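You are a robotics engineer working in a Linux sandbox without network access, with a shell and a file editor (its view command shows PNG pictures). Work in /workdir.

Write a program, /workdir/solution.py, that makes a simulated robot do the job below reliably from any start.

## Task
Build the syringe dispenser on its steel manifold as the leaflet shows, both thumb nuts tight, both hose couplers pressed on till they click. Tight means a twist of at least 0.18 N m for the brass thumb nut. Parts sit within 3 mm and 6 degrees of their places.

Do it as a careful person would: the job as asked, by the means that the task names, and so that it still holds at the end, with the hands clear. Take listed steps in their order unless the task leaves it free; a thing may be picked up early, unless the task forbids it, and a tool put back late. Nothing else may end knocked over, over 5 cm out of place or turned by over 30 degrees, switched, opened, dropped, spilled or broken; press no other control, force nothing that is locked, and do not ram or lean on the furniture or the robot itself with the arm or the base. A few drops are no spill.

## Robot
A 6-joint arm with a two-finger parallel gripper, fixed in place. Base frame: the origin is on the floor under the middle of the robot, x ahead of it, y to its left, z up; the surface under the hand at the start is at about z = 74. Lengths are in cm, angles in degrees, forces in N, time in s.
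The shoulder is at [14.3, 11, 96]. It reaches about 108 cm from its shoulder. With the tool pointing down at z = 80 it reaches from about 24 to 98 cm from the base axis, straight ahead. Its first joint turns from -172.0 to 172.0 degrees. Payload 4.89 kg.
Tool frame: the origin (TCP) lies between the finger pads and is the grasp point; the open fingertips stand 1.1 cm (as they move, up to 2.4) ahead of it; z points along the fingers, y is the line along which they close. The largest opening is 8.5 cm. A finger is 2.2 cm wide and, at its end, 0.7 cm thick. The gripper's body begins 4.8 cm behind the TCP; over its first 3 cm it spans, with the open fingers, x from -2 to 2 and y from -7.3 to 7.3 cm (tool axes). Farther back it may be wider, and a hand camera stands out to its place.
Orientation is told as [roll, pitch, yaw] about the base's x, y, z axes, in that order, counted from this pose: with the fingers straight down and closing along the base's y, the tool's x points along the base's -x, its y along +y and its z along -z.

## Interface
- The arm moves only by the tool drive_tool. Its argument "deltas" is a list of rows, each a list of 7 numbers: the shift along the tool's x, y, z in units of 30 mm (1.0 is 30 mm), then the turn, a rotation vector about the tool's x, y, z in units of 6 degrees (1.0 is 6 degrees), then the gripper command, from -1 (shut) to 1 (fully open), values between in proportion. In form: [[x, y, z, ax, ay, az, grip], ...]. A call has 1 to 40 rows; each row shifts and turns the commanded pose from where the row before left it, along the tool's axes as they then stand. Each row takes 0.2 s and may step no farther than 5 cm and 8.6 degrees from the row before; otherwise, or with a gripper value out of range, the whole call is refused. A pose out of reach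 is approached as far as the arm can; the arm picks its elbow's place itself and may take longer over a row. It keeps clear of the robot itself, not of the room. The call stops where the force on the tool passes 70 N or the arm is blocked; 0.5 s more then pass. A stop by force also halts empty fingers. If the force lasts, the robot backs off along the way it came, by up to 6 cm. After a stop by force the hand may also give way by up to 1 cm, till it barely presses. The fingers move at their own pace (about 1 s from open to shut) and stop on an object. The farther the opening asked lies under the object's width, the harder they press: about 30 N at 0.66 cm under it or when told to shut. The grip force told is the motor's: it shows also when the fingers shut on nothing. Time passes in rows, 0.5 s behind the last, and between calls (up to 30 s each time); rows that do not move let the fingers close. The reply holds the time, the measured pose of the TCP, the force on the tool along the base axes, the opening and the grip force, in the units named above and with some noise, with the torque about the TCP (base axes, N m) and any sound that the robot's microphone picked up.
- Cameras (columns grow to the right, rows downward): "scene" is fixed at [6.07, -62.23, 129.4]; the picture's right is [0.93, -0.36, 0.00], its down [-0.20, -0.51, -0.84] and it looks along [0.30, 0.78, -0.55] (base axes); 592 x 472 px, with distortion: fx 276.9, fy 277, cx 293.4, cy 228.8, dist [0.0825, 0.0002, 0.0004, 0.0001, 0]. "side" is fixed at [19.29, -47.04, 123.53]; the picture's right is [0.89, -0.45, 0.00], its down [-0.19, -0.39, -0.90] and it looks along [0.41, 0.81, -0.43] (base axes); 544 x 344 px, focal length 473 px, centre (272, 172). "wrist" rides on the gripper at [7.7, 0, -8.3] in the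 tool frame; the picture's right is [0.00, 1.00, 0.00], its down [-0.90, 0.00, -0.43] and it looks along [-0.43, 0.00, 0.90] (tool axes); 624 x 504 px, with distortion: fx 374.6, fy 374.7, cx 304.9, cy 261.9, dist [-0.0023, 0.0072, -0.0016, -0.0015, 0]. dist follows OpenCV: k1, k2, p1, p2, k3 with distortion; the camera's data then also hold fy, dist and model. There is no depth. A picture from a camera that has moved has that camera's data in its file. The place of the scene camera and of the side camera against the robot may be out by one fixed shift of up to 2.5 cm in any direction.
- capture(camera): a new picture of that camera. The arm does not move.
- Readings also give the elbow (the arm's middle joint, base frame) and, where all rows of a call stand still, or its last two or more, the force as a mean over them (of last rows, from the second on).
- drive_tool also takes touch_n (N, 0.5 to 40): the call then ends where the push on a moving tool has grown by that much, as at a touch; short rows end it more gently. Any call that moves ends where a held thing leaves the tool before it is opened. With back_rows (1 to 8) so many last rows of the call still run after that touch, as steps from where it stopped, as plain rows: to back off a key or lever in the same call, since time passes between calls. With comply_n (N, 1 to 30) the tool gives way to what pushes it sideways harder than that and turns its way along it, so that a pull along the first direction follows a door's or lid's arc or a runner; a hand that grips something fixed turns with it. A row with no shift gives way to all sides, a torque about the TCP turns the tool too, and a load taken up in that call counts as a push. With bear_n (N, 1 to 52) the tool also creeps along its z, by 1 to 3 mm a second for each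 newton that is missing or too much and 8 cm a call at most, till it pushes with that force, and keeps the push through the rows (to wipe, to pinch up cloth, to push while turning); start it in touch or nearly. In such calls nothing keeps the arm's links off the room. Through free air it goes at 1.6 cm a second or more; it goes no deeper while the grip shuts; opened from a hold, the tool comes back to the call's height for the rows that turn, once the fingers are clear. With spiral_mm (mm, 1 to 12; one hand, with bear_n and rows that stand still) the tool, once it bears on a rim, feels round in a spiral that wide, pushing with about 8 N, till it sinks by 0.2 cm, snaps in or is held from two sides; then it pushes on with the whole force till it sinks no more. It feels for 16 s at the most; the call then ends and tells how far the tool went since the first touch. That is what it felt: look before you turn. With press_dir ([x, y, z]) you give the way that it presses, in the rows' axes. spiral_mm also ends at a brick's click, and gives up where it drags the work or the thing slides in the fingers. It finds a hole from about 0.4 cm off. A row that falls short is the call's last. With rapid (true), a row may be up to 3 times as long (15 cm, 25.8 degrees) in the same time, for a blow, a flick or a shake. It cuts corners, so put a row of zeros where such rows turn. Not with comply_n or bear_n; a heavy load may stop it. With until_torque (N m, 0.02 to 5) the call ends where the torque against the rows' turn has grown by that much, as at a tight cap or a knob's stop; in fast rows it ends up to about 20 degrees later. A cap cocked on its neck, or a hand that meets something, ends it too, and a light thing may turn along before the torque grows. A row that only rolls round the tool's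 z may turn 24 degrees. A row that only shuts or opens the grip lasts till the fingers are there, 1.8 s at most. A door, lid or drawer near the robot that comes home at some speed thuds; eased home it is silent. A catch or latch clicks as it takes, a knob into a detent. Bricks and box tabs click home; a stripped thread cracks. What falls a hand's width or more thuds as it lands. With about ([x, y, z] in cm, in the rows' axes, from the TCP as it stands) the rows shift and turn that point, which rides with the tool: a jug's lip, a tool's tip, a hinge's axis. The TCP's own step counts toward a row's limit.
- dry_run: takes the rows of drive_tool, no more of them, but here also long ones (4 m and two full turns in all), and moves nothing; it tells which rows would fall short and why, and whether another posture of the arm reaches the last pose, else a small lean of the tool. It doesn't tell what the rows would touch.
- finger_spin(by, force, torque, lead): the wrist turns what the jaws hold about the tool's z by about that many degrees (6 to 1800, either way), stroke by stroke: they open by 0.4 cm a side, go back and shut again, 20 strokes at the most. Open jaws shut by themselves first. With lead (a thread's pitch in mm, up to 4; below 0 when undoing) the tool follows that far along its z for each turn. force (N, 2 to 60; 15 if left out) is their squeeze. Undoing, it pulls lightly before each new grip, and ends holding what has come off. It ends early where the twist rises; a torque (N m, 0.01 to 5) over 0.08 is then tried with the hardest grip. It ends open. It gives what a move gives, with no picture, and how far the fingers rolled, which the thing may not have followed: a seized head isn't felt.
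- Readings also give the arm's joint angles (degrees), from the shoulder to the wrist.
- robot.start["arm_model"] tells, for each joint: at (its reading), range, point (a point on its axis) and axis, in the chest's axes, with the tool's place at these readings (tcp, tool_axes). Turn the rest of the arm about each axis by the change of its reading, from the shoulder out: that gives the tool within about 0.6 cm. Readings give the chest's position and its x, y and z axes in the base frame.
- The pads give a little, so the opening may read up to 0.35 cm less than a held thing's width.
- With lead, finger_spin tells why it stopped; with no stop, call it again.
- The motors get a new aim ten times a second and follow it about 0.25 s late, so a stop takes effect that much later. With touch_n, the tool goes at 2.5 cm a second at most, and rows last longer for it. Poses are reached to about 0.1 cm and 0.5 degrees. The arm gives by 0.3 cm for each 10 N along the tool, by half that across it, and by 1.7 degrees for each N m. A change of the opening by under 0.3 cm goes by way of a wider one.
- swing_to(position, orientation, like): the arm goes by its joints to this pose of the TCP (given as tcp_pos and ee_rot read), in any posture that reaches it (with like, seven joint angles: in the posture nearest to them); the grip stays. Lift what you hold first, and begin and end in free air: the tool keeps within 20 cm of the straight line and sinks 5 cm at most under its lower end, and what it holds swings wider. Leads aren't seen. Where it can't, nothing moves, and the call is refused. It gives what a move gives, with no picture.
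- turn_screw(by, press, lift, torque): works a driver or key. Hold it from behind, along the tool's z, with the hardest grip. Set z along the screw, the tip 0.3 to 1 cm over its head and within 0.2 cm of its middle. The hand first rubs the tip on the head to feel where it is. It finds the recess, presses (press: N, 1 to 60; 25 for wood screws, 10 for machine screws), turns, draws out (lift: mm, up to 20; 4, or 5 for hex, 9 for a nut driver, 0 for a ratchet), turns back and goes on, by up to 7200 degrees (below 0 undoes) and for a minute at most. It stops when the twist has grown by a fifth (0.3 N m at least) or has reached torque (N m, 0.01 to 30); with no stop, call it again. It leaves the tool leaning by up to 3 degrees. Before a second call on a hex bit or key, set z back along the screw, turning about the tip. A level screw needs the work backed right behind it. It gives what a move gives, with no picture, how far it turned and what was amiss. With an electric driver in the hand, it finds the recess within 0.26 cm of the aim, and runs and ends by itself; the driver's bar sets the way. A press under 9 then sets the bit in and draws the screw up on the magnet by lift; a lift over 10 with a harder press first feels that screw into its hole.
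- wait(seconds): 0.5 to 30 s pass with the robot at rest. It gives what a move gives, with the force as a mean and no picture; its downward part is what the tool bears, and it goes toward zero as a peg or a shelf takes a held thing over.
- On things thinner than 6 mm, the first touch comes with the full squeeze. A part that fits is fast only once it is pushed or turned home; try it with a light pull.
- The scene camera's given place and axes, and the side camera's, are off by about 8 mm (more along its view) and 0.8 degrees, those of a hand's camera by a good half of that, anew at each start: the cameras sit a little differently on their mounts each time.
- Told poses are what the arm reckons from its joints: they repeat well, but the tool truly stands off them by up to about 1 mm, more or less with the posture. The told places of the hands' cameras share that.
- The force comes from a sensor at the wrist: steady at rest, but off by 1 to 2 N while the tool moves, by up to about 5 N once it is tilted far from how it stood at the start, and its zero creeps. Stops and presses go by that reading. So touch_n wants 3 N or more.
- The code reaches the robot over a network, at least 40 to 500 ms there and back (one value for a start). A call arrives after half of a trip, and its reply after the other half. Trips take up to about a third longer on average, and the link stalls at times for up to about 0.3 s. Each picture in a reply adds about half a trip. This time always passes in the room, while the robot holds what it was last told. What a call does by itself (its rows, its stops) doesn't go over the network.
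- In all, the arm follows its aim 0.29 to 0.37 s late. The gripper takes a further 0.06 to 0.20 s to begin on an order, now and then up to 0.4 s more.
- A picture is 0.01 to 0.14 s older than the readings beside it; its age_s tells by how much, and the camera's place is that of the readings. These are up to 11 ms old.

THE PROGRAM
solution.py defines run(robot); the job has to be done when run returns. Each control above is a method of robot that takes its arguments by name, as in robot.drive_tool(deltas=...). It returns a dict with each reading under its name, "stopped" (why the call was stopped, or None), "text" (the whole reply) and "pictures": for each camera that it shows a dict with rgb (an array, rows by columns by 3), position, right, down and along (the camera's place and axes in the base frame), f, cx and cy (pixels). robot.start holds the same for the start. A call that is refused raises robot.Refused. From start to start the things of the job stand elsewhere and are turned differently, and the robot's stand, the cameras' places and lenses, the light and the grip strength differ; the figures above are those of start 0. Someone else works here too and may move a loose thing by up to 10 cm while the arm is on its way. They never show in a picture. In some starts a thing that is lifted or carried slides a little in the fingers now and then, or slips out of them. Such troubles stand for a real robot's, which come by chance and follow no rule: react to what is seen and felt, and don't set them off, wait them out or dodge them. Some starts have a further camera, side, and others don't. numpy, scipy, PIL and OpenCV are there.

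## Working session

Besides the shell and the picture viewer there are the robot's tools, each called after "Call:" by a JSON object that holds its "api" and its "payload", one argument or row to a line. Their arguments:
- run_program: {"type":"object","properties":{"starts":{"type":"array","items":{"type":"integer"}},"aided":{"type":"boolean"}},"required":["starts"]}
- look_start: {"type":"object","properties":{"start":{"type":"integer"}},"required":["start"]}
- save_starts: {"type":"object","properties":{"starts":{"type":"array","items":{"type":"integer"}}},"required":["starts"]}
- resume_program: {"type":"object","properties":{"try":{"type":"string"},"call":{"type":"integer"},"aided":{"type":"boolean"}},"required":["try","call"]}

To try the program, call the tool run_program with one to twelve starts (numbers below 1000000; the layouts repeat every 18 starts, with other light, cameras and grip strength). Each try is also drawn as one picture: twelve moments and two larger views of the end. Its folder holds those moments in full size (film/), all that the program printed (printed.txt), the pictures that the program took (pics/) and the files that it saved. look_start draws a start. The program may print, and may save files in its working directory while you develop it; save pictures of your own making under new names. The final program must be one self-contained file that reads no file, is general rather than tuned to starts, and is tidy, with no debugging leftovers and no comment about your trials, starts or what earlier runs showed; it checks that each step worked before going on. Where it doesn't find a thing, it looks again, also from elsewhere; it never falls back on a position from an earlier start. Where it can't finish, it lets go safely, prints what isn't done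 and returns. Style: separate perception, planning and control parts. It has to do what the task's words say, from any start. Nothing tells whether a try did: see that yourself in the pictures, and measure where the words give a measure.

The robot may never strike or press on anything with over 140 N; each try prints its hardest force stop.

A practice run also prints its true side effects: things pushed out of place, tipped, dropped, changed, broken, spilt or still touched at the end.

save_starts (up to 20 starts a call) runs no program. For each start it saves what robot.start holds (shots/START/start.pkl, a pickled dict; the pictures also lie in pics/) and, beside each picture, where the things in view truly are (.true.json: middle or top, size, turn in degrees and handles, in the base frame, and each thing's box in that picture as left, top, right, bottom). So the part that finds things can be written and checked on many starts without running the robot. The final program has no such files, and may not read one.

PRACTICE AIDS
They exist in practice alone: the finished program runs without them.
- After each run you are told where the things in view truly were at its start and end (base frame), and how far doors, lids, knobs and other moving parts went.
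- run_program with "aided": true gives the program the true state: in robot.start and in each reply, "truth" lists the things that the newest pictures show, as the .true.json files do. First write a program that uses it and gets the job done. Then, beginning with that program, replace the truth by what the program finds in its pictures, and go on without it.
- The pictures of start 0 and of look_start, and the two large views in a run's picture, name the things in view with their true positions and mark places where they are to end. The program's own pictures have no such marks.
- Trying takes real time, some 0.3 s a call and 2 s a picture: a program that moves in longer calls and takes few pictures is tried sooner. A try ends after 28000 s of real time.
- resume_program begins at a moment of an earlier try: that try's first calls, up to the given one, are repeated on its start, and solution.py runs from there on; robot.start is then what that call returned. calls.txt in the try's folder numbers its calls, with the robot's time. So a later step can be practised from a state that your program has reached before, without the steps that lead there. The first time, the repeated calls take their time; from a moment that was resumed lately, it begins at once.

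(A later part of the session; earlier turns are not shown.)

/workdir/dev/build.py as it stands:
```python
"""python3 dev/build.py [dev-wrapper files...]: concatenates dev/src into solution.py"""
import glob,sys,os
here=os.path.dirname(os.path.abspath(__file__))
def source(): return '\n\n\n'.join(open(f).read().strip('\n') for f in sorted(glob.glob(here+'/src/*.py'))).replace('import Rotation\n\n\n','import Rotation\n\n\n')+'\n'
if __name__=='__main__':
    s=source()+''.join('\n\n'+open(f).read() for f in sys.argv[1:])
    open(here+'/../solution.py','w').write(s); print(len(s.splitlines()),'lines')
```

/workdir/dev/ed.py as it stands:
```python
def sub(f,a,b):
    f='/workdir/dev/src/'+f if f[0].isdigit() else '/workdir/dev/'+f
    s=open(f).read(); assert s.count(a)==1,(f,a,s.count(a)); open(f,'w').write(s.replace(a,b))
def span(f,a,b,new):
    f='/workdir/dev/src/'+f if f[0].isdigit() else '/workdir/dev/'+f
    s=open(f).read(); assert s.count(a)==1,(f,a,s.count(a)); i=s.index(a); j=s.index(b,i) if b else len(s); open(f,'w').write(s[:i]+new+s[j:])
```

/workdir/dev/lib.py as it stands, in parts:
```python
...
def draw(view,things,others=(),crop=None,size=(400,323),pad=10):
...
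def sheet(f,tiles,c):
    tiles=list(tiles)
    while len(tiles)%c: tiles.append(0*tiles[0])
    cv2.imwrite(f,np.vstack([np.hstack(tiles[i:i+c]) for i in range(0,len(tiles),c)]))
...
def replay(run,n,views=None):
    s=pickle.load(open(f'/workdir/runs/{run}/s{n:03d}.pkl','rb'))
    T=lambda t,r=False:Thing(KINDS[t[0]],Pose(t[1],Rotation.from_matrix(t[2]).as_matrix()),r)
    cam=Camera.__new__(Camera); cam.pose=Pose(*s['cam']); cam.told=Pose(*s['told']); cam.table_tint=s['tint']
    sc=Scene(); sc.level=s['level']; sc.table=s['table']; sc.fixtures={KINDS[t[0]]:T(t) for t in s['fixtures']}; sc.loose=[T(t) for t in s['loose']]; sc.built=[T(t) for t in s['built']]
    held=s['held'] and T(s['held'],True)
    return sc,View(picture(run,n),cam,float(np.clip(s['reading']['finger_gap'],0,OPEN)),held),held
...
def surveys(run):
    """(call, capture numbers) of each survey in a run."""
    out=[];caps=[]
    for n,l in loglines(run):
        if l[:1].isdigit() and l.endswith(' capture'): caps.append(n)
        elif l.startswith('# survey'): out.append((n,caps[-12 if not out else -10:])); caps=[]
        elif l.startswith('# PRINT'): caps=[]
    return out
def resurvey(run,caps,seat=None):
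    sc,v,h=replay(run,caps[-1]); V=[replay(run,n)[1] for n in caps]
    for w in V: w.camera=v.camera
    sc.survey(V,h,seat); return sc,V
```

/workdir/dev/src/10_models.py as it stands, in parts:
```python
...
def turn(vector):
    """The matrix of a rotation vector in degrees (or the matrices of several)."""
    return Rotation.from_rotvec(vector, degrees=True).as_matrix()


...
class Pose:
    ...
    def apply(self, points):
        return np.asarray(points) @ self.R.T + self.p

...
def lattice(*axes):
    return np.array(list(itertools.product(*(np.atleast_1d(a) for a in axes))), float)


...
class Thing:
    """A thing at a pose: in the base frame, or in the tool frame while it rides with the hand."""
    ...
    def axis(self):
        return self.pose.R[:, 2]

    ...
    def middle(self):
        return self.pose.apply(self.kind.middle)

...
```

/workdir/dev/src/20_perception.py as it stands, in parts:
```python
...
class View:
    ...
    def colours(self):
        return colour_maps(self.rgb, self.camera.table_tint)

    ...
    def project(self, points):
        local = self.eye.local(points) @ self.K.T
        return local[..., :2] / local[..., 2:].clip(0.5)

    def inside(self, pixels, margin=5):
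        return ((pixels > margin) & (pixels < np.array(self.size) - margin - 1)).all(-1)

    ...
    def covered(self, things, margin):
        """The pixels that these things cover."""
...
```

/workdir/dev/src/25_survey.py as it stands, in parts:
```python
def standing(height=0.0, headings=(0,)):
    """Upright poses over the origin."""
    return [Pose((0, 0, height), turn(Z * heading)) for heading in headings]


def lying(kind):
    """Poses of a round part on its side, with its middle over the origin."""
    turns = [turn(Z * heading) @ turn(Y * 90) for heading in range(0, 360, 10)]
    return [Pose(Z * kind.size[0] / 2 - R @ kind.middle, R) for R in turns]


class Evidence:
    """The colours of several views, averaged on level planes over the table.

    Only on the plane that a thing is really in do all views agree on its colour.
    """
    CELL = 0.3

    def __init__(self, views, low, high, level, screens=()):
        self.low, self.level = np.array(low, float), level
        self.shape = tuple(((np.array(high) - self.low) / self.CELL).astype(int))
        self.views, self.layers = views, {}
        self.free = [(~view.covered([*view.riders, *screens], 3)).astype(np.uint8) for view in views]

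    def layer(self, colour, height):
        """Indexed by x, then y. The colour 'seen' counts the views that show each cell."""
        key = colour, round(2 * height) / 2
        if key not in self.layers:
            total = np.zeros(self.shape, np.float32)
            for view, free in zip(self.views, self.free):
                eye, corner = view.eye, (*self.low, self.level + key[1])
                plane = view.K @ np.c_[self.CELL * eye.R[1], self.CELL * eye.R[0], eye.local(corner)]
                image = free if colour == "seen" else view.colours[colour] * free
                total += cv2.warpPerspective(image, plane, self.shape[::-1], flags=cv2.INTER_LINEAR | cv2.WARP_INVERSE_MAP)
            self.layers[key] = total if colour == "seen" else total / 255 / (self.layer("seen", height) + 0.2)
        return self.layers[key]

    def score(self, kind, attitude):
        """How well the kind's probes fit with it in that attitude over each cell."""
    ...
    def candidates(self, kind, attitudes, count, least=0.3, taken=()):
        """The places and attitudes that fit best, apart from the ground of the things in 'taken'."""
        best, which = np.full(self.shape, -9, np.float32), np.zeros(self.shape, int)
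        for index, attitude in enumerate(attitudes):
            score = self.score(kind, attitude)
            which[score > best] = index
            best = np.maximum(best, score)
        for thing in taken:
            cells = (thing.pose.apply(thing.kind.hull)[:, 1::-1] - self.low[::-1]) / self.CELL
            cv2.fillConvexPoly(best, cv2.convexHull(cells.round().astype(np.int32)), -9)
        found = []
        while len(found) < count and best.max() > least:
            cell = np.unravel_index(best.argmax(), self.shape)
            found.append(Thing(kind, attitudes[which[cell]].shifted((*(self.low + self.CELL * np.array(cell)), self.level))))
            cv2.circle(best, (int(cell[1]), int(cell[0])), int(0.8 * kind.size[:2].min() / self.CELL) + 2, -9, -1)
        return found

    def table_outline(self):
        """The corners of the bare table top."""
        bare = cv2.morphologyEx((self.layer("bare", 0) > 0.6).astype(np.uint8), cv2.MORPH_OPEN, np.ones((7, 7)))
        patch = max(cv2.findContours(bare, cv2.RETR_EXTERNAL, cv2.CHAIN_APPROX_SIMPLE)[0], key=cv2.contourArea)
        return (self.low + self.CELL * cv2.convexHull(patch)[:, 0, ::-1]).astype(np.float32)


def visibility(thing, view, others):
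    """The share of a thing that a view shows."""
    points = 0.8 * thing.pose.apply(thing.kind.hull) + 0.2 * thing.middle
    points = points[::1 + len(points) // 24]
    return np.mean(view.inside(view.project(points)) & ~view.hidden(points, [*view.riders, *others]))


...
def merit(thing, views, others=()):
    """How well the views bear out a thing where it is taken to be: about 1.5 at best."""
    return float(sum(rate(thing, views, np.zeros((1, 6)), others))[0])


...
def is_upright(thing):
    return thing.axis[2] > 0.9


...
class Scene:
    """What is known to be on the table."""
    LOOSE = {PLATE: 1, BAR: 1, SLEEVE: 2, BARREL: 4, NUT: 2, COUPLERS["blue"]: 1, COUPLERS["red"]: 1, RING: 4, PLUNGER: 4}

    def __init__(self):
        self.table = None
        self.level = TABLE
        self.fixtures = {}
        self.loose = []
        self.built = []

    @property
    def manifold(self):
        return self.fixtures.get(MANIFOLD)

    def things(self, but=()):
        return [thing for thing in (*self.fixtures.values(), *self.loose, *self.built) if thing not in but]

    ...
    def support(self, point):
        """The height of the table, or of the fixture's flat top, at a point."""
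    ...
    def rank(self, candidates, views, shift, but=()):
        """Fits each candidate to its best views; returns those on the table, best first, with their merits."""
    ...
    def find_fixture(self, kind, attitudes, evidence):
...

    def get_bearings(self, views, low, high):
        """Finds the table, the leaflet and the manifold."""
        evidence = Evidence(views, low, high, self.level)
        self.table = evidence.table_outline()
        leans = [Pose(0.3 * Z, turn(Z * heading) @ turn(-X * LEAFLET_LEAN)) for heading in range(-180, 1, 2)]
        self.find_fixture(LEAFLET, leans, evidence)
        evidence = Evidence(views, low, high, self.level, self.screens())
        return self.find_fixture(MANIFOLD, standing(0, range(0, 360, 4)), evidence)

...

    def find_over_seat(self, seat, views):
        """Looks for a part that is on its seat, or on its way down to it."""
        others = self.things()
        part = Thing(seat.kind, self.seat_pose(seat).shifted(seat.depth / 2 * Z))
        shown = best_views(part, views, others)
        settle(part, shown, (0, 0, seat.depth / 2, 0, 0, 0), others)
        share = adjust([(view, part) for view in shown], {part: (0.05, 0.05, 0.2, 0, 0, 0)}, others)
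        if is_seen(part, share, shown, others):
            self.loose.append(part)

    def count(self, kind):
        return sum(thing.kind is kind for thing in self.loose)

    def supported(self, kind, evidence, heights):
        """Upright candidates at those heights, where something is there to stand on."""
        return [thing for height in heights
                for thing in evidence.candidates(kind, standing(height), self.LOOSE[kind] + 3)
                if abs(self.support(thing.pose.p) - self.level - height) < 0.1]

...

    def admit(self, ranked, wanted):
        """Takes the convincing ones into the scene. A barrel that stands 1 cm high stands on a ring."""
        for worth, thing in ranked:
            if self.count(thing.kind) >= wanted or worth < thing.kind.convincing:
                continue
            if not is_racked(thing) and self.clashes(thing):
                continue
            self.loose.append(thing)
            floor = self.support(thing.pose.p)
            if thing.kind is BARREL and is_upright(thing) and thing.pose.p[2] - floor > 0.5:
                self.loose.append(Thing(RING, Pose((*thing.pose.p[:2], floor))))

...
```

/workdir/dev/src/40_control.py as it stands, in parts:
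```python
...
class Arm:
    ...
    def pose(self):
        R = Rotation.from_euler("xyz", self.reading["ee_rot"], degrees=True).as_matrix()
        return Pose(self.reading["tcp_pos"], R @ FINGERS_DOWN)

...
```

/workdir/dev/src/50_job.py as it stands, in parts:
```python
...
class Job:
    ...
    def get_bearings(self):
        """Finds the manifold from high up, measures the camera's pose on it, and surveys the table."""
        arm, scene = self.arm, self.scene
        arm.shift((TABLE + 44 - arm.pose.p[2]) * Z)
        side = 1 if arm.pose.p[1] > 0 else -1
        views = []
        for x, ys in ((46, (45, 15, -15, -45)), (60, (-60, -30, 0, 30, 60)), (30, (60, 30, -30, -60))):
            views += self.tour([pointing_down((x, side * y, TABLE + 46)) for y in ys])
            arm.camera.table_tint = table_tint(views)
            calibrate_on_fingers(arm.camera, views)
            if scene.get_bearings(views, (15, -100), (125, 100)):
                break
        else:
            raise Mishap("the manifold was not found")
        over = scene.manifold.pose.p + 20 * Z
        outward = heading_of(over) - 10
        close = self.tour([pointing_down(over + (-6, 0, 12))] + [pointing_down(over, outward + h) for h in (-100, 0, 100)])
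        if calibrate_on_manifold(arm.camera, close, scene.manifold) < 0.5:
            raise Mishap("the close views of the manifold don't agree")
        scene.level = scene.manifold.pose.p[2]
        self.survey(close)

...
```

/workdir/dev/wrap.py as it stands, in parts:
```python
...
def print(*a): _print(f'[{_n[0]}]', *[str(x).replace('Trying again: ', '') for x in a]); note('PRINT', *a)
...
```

```bash
cd /workdir/dev; cat t_sur.py; cat > /tmp/t.py <<'E'
import sys; sys.path.insert(0,'/workdir/dev')
from lib import *
import lib
old=lib.locate_resting
def lr(thing,views,shift,others):
    r=old(thing,views,shift,others)
    if not is_upright(thing): print('    ',thing.kind.name,thing.middle.round(1),thing.axis.round(2),'share',round(r,2),'merit',round(merit(thing,views,others),2),len(views))
    return r
lib.locate_resting=lr
for s in sys.argv[1:]:
    run=f'012_start{s}'; S=surveys(run)
    for n,caps in S[-2:]:
        print(s,n); sc,V=resurvey(run,caps)
E
python3 /tmp/t.py 6
```

```text
from lib import *
import multiprocessing as mp
names='o0 o1 o2 o3 c0 c1 c2 c3 s0 s1 s2 s3 s4 s5 s6 s7'.split()
def one(run):
    out=[];t0=time.time()
    cam,V=load(run,names); O=[V[f'o{i}'] for i in range(4)]
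    calibrate_on_fingers(cam,O)
    sc=Scene(); log={}
    rank=sc.rank
    def spy(c,*a,**k):
        r=rank(c,*a,**k)
        if r: log.setdefault(r[0][1].kind.name,[]).append(r)
        return r
    sc.rank=spy
    ok=sc.get_bearings(O,(20,-90),(115,100))
    if not ok: return run+' NO MANIFOLD '+str(log),np.zeros((323,400,3),'u1')
    calibrate_on_manifold(cam,[V[f'c{i}'] for i in range(4)],sc.manifold)
    t1=time.time(); sc.survey([V[n] for n in names if n[0]!='c' or n=='c0'])
    s=run[-5:]+' %.0f+%.0fs '%(t1-t0,time.time()-t1)
    for k,rs in log.items():
        s+=' '+k.split()[-1][:4]+':'+'/'.join(','.join(('%d' if t in sc.things() else '(%d)')%(w*100) for w,t in r if w>.85 or t in sc.things()) for r in rs)
    err=[f'hi-reject {t.kind.name} {t.pose.p} {t.axis}' for rs in log.values() for r in rs for w,t in r if w>1.65 and t.kind in sc.LOOSE and t not in sc.things()]
    for t in truth(run):
        c=np.array(t['centre']); n=t['name'].split()[-1]
        cand=[x for x in sc.things() if x.kind.name.split()[-1]==n]
        d=min([(np.linalg.norm(x.middle-c),i) for i,x in enumerate(cand)]+[(99,0)])
        if d[0]>.35: err.append(f"{n}@{c} {cand[d[1]].middle-c if cand else ''} tilt{t['tilt']}")
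    miss=[k.name for k,n in sc.LOOSE.items() if sc.count(k)!=n]
    s+=f'\n    ERR {err} MISSING {miss}' if err or miss else ''
    pickle.dump([(t.kind.name,t.pose.p,t.pose.R) for t in sc.things()]+[('table',sc.table,0)],open(f'/tmp/scene_{run[-3:].strip("rt")}.pkl','wb'))
    return s,draw(V['s6'],sc.things(),sc.things())
if __name__=='__main__':
    runs=[r for r in RUNS if len(sys.argv)<2 or any(r.endswith('start'+a) for a in sys.argv[1:])]
    R=mp.Pool(2).map(one,runs)
    for s,_ in R: print(s)
    sheet('/tmp/a.png',[r[1] for r in R],4)
6 458
     leaflet [95.2 13.5 87. ] [0.5  0.   0.87] share 0.74 merit 1.76 7
     leaflet [95.2 13.5 87. ] [0.5  0.   0.87] share 0.74 merit 1.76 7
     leaflet [95.2 13.5 87. ] [0.5  0.   0.87] share 0.74 merit 1.76 7
     leaflet [95.2 13.5 87. ] [0.5  0.   0.87] share 0.74 merit 1.76 7
     plunger [96.5 33.5 73.8] [ 0.99 -0.15 -0.06] share 0.41 merit 1.11 7
     plunger [94.7 -6.4 74.7] [-0.98  0.19 -0.08] share 0.32 merit 0.81 7
     plunger [95.2 33.6 73.9] [ 0.99 -0.13 -0.02] share 0.43 merit 1.22 7
     plunger [100.1  -6.6  75.3] [ 0.98 -0.15 -0.1 ] share 0.29 merit 0.82 7
     plunger [98.8 -6.6 75.3] [ 0.98 -0.17 -0.04] share 0.3 merit 0.8 7
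     plunger [99.9 30.7 74.6] [ 0.85 -0.53  0.01] share 0.77 merit -0.02 7
6 488
     leaflet [95.1 13.8 87. ] [0.5  0.   0.87] share 0.74 merit 1.62 7
     leaflet [95.1 13.8 87. ] [0.5  0.   0.87] share 0.74 merit 1.62 7
     leaflet [95.2 13.8 87. ] [0.5  0.   0.87] share 0.73 merit 1.62 7
     leaflet [95.2 13.4 87. ] [0.5  0.   0.87] share 0.69 merit 1.7 7
     plunger [98.7 34.1 74.7] [ 0.99 -0.1  -0.07] share 0.75 merit 1.0 7
     plunger [102.8  34.   74.8] [ 1.   -0.06 -0.01] share 0.57 merit 1.17 7
```

```bash
cd /workdir/dev; cat > /tmp/t2.py <<'E'
import sys; sys.path.insert(0,'/workdir/dev')
from lib import *
run='012_start6'; S=surveys(run); n,caps=S[-1]
sc,V=resurvey(run,caps)
sheet('/tmp/a.png',[draw(v,sc.loose,sc.things()) for v in V],4)
print(sc.table.round(), sc.manifold.pose.p)
E
python3 /tmp/t2.py; ls /workdir/runs/012_start6 | grep -v '^[svf].*[0-9]\.' 
```

```text
[[ 44.  74.]
 [ 47.  74.]
 [107.  74.]
 [111.  66.]
 [113.  57.]
 [113. -20.]
 [107. -35.]
 [102. -46.]
 [ 49. -46.]
 [ 44. -44.]
 [ 44. -44.]] [68.74 13.38 73.93]
calls.txt
film
film.png
log.txt
pics
printed.txt
solution.py
```

View /tmp/a.png

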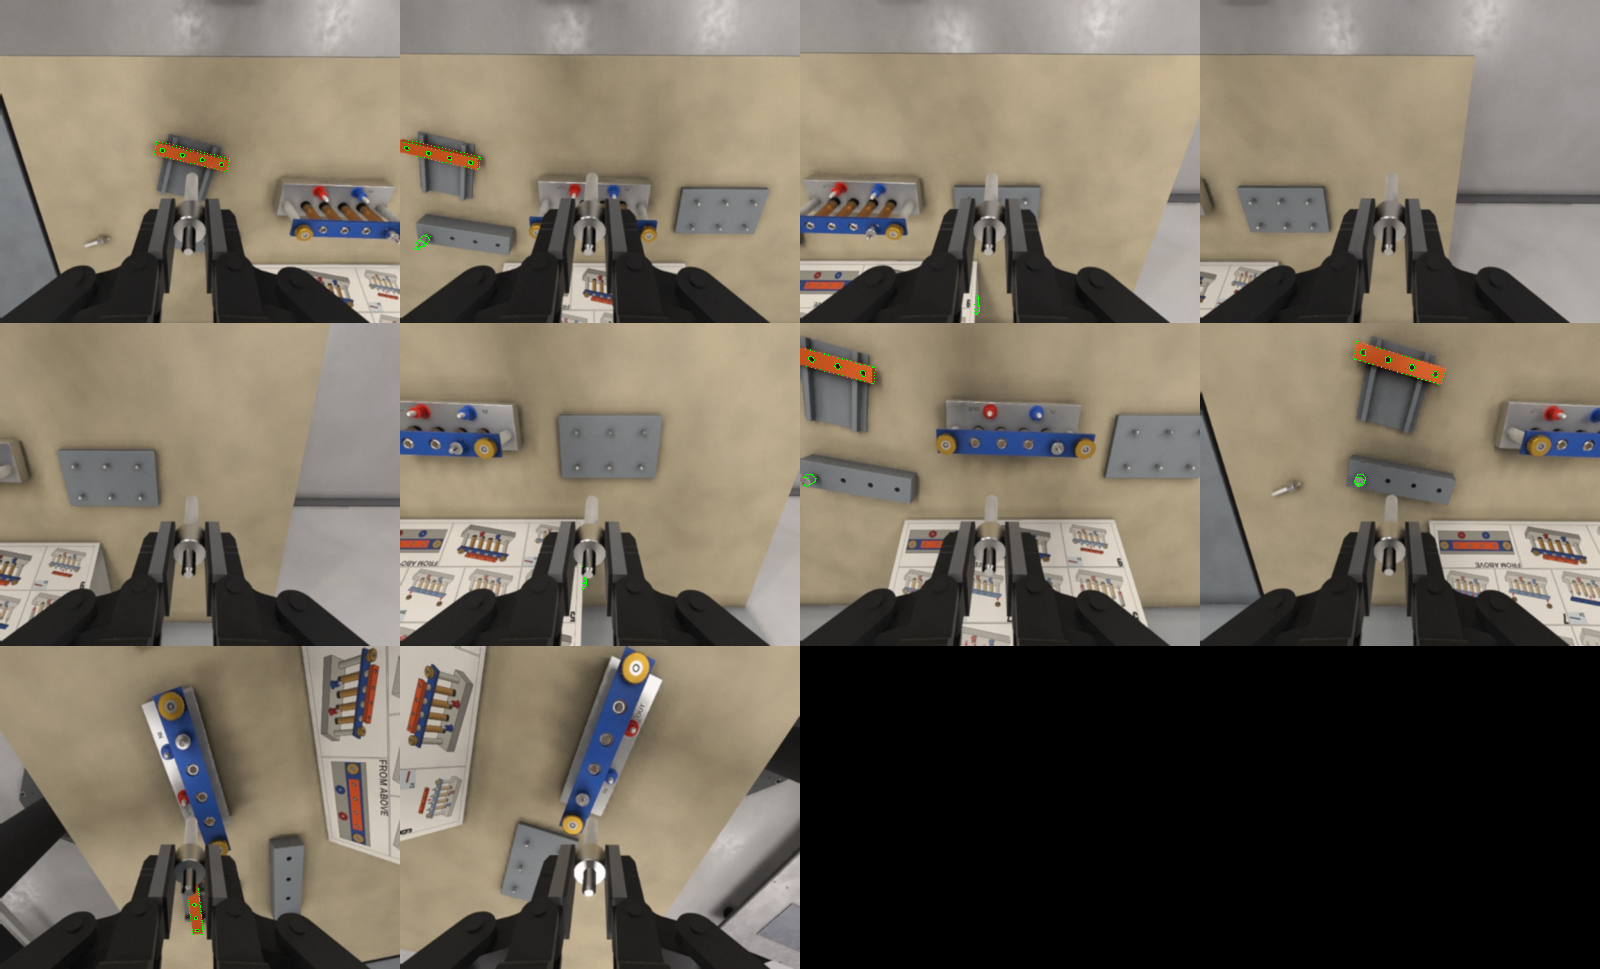

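```bash
cd /workdir/dev; cat > /tmp/t2.py <<'E'
import sys; sys.path.insert(0,'/workdir/dev')
from lib import *
run='012_start6'; S=surveys(run); tiles=[]
for n,caps in S[-2:]:
  for c in caps:
    sc,v,h=replay(run,c); q=v.project(np.array([80.8,-35,74.7]))
    if v.inside(q,10):
        x,y=q.round().astype(int); sl=np.s_[max(0,y-40):y+40,max(0,x-40):x+40]
        for im in (v.rgb[...,::-1],)+tuple(np.dstack([v.colours[k]]*3) for k in ('bare','steel','white')):
            tiles.append(cv2.resize(im[sl].astype('u1'),(300,300),interpolation=cv2.INTER_CUBIC))
sheet('/tmp/a.png',tiles[:16],4)
E
python3 /tmp/t2.py; grep -n "TRUE new" /workdir/runs/012_start6/log.txt | tail -5
```

```text
718:   # TRUE new plunger [74.4, -26.1, 79.5] tilt 144
721:   # TRUE new plunger [80.8, -35.0, 74.7] tilt 84
```

View /tmp/a.png

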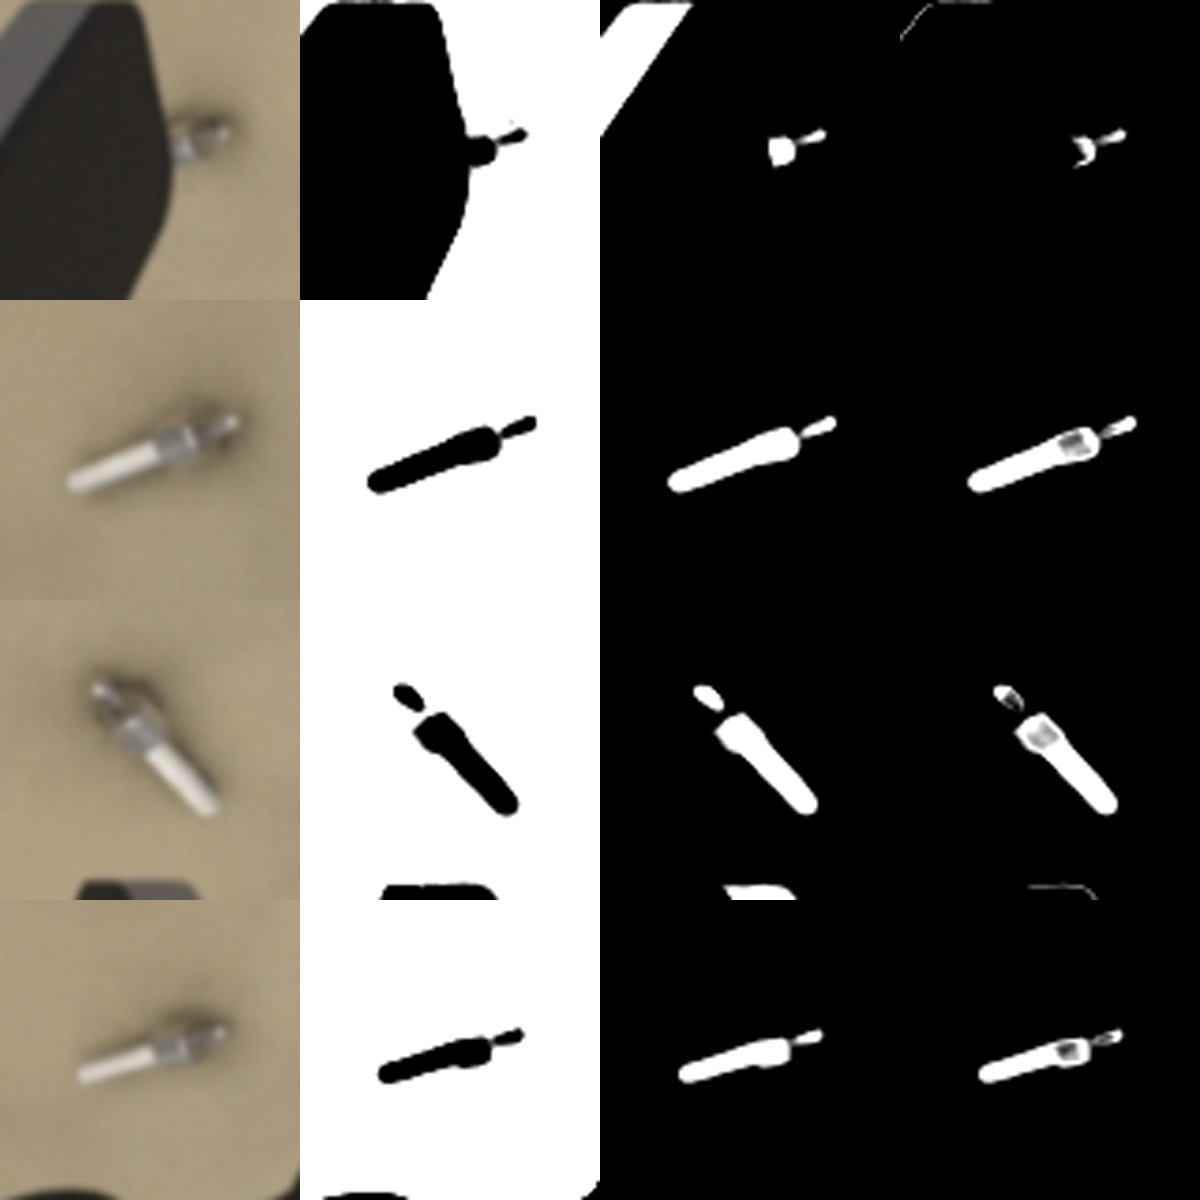

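```bash
cd /workdir/dev; cat > /tmp/t2.py <<'E'
import sys; sys.path.insert(0,'/workdir/dev')
from lib import *
import lib
run='012_start6'; S=surveys(run); n,caps=S[-1]
old=Scene.fallen_guesses
def fg(s,kind,ev):
    r=old(s,kind,ev)
    print(kind.name,[t.middle.round().tolist() for t in r])
    best=np.max([ev.score(kind,a) for a in lying(kind)],axis=0)
    c=((np.array([80.8,-35])-ev.low)/ev.CELL).astype(int); print('at true',best[c[0]-4:c[0]+5,c[1]-4:c[1]+5].max(), 'seen',ev.layer('seen',.5)[c[0],c[1]])
    cv2.imwrite('/tmp/a.png',cv2.resize(np.hstack([(best.clip(0,1)*255).astype('u1'),(ev.layer('steel',1).clip(0,1)*255).astype('u1'),(ev.layer('bare',0).clip(0,1)*255).astype('u1')]),None,fx=1.3,fy=1.3))
    return r
Scene.fallen_guesses=fg
sc,V=resurvey(run,caps)
E
python3 /tmp/t2.py
```

```text
plunger [[57.0, -47.0, 75.0], [55.0, -47.0, 75.0], [105.0, -47.0, 75.0], [99.0, 34.0, 75.0], [103.0, 34.0, 75.0], [115.0, 35.0, 75.0], [106.0, -45.0, 75.0]]
at true 0.5539942 seen 1.0
```

View /tmp/a.png

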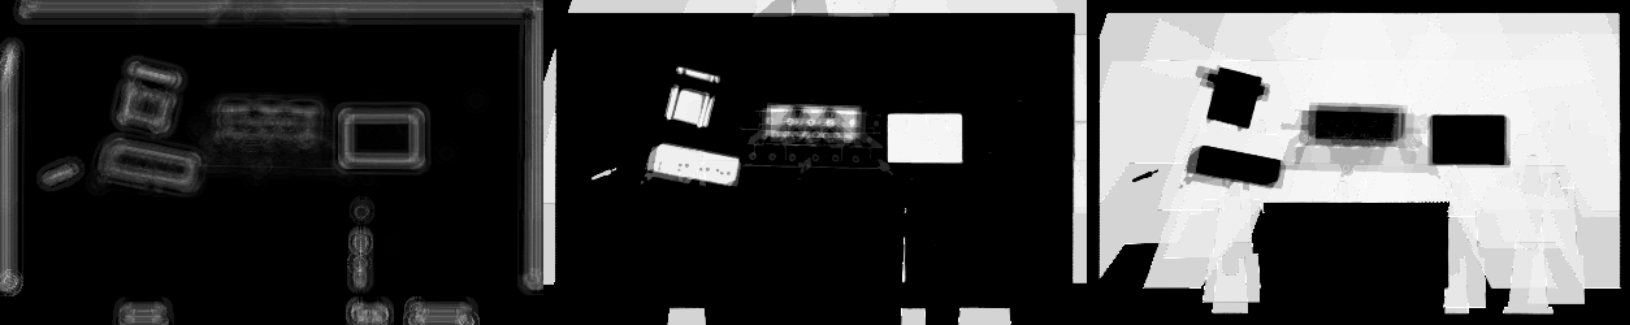

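```bash
cd /workdir/dev; cat > /tmp/e.py <<'E'
import sys; sys.path.insert(0,'/workdir/dev')
from ed import *
f='25_survey.py'
span(f,'def lying(kind):','class Evidence:','''def lying(kind, height=0.0):
    """Poses of a round part on its side, with its middle over the origin."""
    turns = [turn(Z * heading) @ turn(Y * 90) for heading in range(0, 360, 10)]
    return [Pose(Z * (height + kind.size[0] / 2) - R @ kind.middle, R) for R in turns]


def upside_down(kind, height=0.0):
    return [Pose(Z * (height + kind.size[2]), turn(X * 180))]


''')
sub(f,'''    def __init__(self, views, low, high, level, screens=()):
        self.low, self.level = np.array(low, float), level
        self.shape = tuple(((np.array(high) - self.low) / self.CELL).astype(int))
        self.views, self.layers = views, {}
        self.free = [(~view.covered([*view.riders, *screens], 3)).astype(np.uint8) for view in views]
''','''    def __init__(self, views, outline, level, screens=()):
        """Only the ground within the outline counts, and only the pixels that the screens leave free."""
        self.low, self.level = outline.min(0), level
        self.shape = tuple((np.ptp(outline, axis=0) / self.CELL).astype(int))
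        self.views, self.layers = views, {}
        self.free = [(~view.covered([*view.riders, *screens], 3)).astype(np.uint8) for view in views]
        self.ground = cv2.fillConvexPoly(np.zeros(self.shape, np.float32), self.cells(outline), 1)

    def cells(self, points):
        """The polygon of cells round some points."""
        return cv2.convexHull(((points[:, 1::-1] - self.low[::-1]) / self.CELL).round().astype(np.int32))
''')
sub(f,'''total if colour == "seen" else total / 255 / (self.layer("seen", height) + 0.2)''','''total if colour == "seen" else self.ground * total / 255 / (self.layer("seen", height) + 0.2)''')
sub(f,'''            cells = (thing.pose.apply(thing.kind.hull)[:, 1::-1] - self.low[::-1]) / self.CELL
            cv2.fillConvexPoly(best, cv2.convexHull(cells.round().astype(np.int32)), -9)
''','''            cv2.fillConvexPoly(best, self.cells(thing.pose.apply(thing.kind.hull)), -9)
''')
span(f,'    def table_outline(self):','def visibility(','''    def table_outline(self):
        """The corners of the bare table top."""
        bare = cv2.morphologyEx((self.layer("bare", 0) > 0.6).astype(np.uint8), cv2.MORPH_OPEN, np.ones((7, 7)))
        patch = max(cv2.findContours(bare, cv2.RETR_EXTERNAL, cv2.CHAIN_APPROX_SIMPLE)[0], key=cv2.contourArea)
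        return self.low + self.CELL * cv2.convexHull(patch)[:, 0, ::-1]


''')
span(f,'    def get_bearings(self, views, low, high):','    def find_over_seat(','''    def get_bearings(self, views):
        """Finds the leaflet and the manifold, and adds what is seen of the table to its outline."""
        evidence = Evidence(views, self.REACHABLE, self.level)
        corners = np.vstack([evidence.table_outline(), *self.table])
        self.table = cv2.convexHull(corners.astype(np.float32))[:, 0]
        leans = [Pose(0.3 * Z, turn(Z * heading) @ turn(-X * LEAFLET_LEAN)) for heading in range(-180, 1, 2)]
        self.find_fixture(LEAFLET, leans, Evidence(views, self.table_top(3), self.level))
        return self.find_fixture(MANIFOLD, standing(0, range(0, 360, 4)), self.evidence(views))

    def table_top(self, margin):
        """The table's outline, moved outward by about that much."""
        middle = (self.table.min(0) + self.table.max(0)) / 2
        return self.table + margin * np.sign(self.table - middle)

    def evidence(self, views):
        return Evidence(views, self.table_top(3), self.level, [self.fixtures[LEAFLET]] if LEAFLET in self.fixtures else [])

    def survey(self, views, held=None, seat=None):
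        """Finds the fixtures anew, and all the parts that are neither built in nor held."""
        self.loose = []
        self.get_bearings(views)
        evidence = self.evidence(views)
        for kind in (BOARD, REST, RACK):
            self.find_fixture(kind, standing(0, range(0, 180, 4)), evidence)
        wanted = {kind: total - sum(thing.kind is kind for thing in (*self.built, held) if thing)
                  for kind, total in self.LOOSE.items()}
        for guesses in (self.usual_guesses, self.guesses_on_table, self.guesses_on_fixtures):
            for kind in self.LOOSE:
                if self.count(kind) < wanted[kind]:
                    self.admit(self.rank(guesses(kind, evidence), views, 0.5), wanted[kind])
        if seat and self.count(seat.kind) < wanted[seat.kind]:
            self.find_over_seat(seat, views)

''')
span(f,'    def supported(self, kind, evidence, heights):','    def admit(','''    def supported(self, guesses, height):
        """Those of the guesses at a height that have something there to rest on."""
        return [thing for thing in guesses if abs(self.support(thing.middle) - self.level - height) < 0.1]

    def usual_guesses(self, kind, evidence):
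        if kind is PLUNGER:
            holes = [self.fixtures[RACK].pose.apply((x, 0, 0.5)) for x in RACK_HOLES] if RACK in self.fixtures else []
            return [Thing(kind, Pose(hole)) for hole in holes]
        if not kind.round:
            return evidence.candidates(kind, standing(1.6, range(0, 180, 4)), 1)
        guesses = [thing for height in (0.0, 1.2) for thing in
                   self.supported(evidence.candidates(kind, standing(height), self.LOOSE[kind] + 3), height)]
        if kind is SLEEVE and BOARD in self.fixtures:
            guesses += [Thing(kind, Pose(peg)) for peg in self.fixtures[BOARD].pose.apply(PEGS)]
        if kind is BARREL:
            guesses += evidence.candidates(kind, standing(1.0), 5) + evidence.candidates(kind, lying(kind), 5)
        return guesses

    @staticmethod
    def fallen(kind, evidence, height, taken=()):
        """Guesses in all the attitudes in which a part may come to rest after a fall."""
        if not kind.round:
            return evidence.candidates(kind, standing(height, range(0, 180, 4)), 2, taken=taken)
        ways = [lying(kind, height), standing(height)] + [upside_down(kind, height)] * (kind in (NUT, BARREL))
        return [thing for way in ways for thing in evidence.candidates(kind, way, 4, taken=taken)]

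    def guesses_on_table(self, kind, evidence):
        """Where the open table shows what no known thing accounts for."""
        rest = Evidence(evidence.views, self.table_top(-1.5), self.level, self.things())
        return self.fallen(kind, rest, 0.0, self.fixtures.values())

    def guesses_on_fixtures(self, kind, evidence):
        heights = {fixture.solids[0].high[2] for fixture in self.fixtures if fixture is not LEAFLET}
        return [thing for height in heights for thing in self.supported(self.fallen(kind, evidence, height), height)]

''')
sub(f,'''    def __init__(self):
        self.table = None
''','''    REACHABLE = lattice((15, 125), (-100, 100))

    def __init__(self):
        self.table = []
''')
sub(f,'''RING: 4, PLUNGER: 4}

    REACHABLE''','''RING: 4, PLUNGER: 4}
    REACHABLE''')
sub('50_job.py','scene.get_bearings(views, (15, -100), (125, 100))','scene.get_bearings(views)')
E
python3 /tmp/e.py; sed -i 's/sc.get_bearings(O,(20,-90),(115,100))/sc.get_bearings(O)/' t_sur.py
cat > /tmp/t.py <<'E'
import sys; sys.path.insert(0,'/workdir/dev')
from lib import *
import lib
old=lib.locate_resting
def lr(thing,views,shift,others):
    r=old(thing,views,shift,others)
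    if thing.kind is PLUNGER and merit(thing,views,others)>.6: print('    ',thing.kind.name,thing.middle.round(1),thing.axis.round(2),'share',round(r,2),'merit',round(merit(thing,views,others),2),len(views))
    return r
lib.locate_resting=lr
for s in sys.argv[1:]:
    run=f'012_start{s}'; S=surveys(run)
    for n,caps in S[-4:]:
        t=time.time(); sc,V=resurvey(run,caps); print(s,n,round(time.time()-t),[(x.kind.name,x.middle.round(1).tolist()) for x in sc.loose])
E
python3 /tmp/t.py 6
```

```text
     plunger [ 76.9 -20.2  77.8] [0. 0. 1.] share 0.65 merit 0.84 7
     plunger [ 77.8 -15.6  77.8] [0. 0. 1.] share 0.69 merit 0.73 7
     plunger [ 78.6 -11.1  77.8] [0. 0. 1.] share 0.72 merit 0.7 7
6 33 10 [('clamp plate', [66.6, -15.6, 75.8]), ('drive bar', [59.8, -13.9, 76.0]), ('spacer sleeve', [69.6, 33.6, 78.4]), ('spacer sleeve', [75.6, 33.6, 78.4]), ('barrel', [80.9, 35.1, 77.1]), ('barrel', [76.3, 29.6, 77.1]), ('barrel', [73.3, 53.5, 77.1]), ('barrel', [59.9, 16.0, 77.1]), ('thumb nut', [79.7, 20.5, 74.6]), ('thumb nut', [48.2, 44.2, 74.6]), ('blue coupler', [77.8, 7.7, 75.5]), ('red coupler', [54.7, 23.7, 75.5]), ('seal ring', [58.2, 45.3, 74.4]), ('seal ring', [68.5, 50.7, 74.4]), ('seal ring', [50.7, 2.5, 74.4]), ('seal ring', [61.5, 23.2, 74.4]), ('plunger', [76.9, -20.2, 77.8]), ('plunger', [78.6, -11.1, 77.8]), ('plunger', [77.8, -15.6, 77.8]), ('plunger', [79.5, -6.6, 77.8])]
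     plunger [ 77.  -20.2  77.8] [0. 0. 1.] share 0.72 merit 0.84 7
     plunger [ 77.8 -15.6  77.8] [0. 0. 1.] share 0.68 merit 0.8 7
6 419 6 [('drive bar', [59.8, -13.8, 76.0]), ('plunger', [77.0, -20.2, 77.8]), ('plunger', [77.8, -15.6, 77.8])]
     plunger [ 77.  -20.2  77.8] [0. 0. 1.] share 0.7 merit 0.75 7
     plunger [ 77.8 -15.6  77.8] [0. 0. 1.] share 0.63 merit 0.71 7
     plunger [95.3 33.6 73.9] [ 0.99 -0.13 -0.03] share 0.43 merit 1.22 7
     plunger [103.5  29.8  74.7] [ 0.94 -0.27 -0.2 ] share 0.41 merit 0.8 7
     plunger [91.6 33.7 74.1] [-0.99 -0.04  0.11] share 0.68 merit 1.47 7
     plunger [103.5  -6.6  74.7] [-0.99 -0.11  0.13] share 0.39 merit 0.83 7
     plunger [110.  -39.6  77.3] [0. 0. 1.] share 0.22 merit 0.62 7
     plunger [97.5 -7.2 77.3] [0. 0. 1.] share 0.36 merit 0.85 7
6 458 7 [('drive bar', [59.8, -13.9, 76.0]), ('plunger', [77.0, -20.2, 77.8]), ('plunger', [77.8, -15.6, 77.8]), ('plunger', [91.6, 33.7, 74.1])]
     plunger [ 76.9 -20.2  77.8] [0. 0. 1.] share 0.71 merit 0.82 7
     plunger [102.7  34.   74.8] [ 1.   -0.06  0.02] share 0.56 merit 1.16 7
     plunger [ 81.1 -35.2  74.6] [-0.28  0.96 -0.08] share 0.41 merit 1.14 7
     plunger [ 79.8 -32.6  74.5] [ 0.37 -0.93  0.07] share 0.32 merit 0.77 7
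     plunger [111.2  58.3  77.3] [0. 0. 1.] share 0.28 merit 0.63 7
6 488 7 [('drive bar', [59.8, -13.9, 76.0]), ('plunger', [76.9, -20.2, 77.8]), ('plunger', [102.7, 34.0, 74.8])]
```

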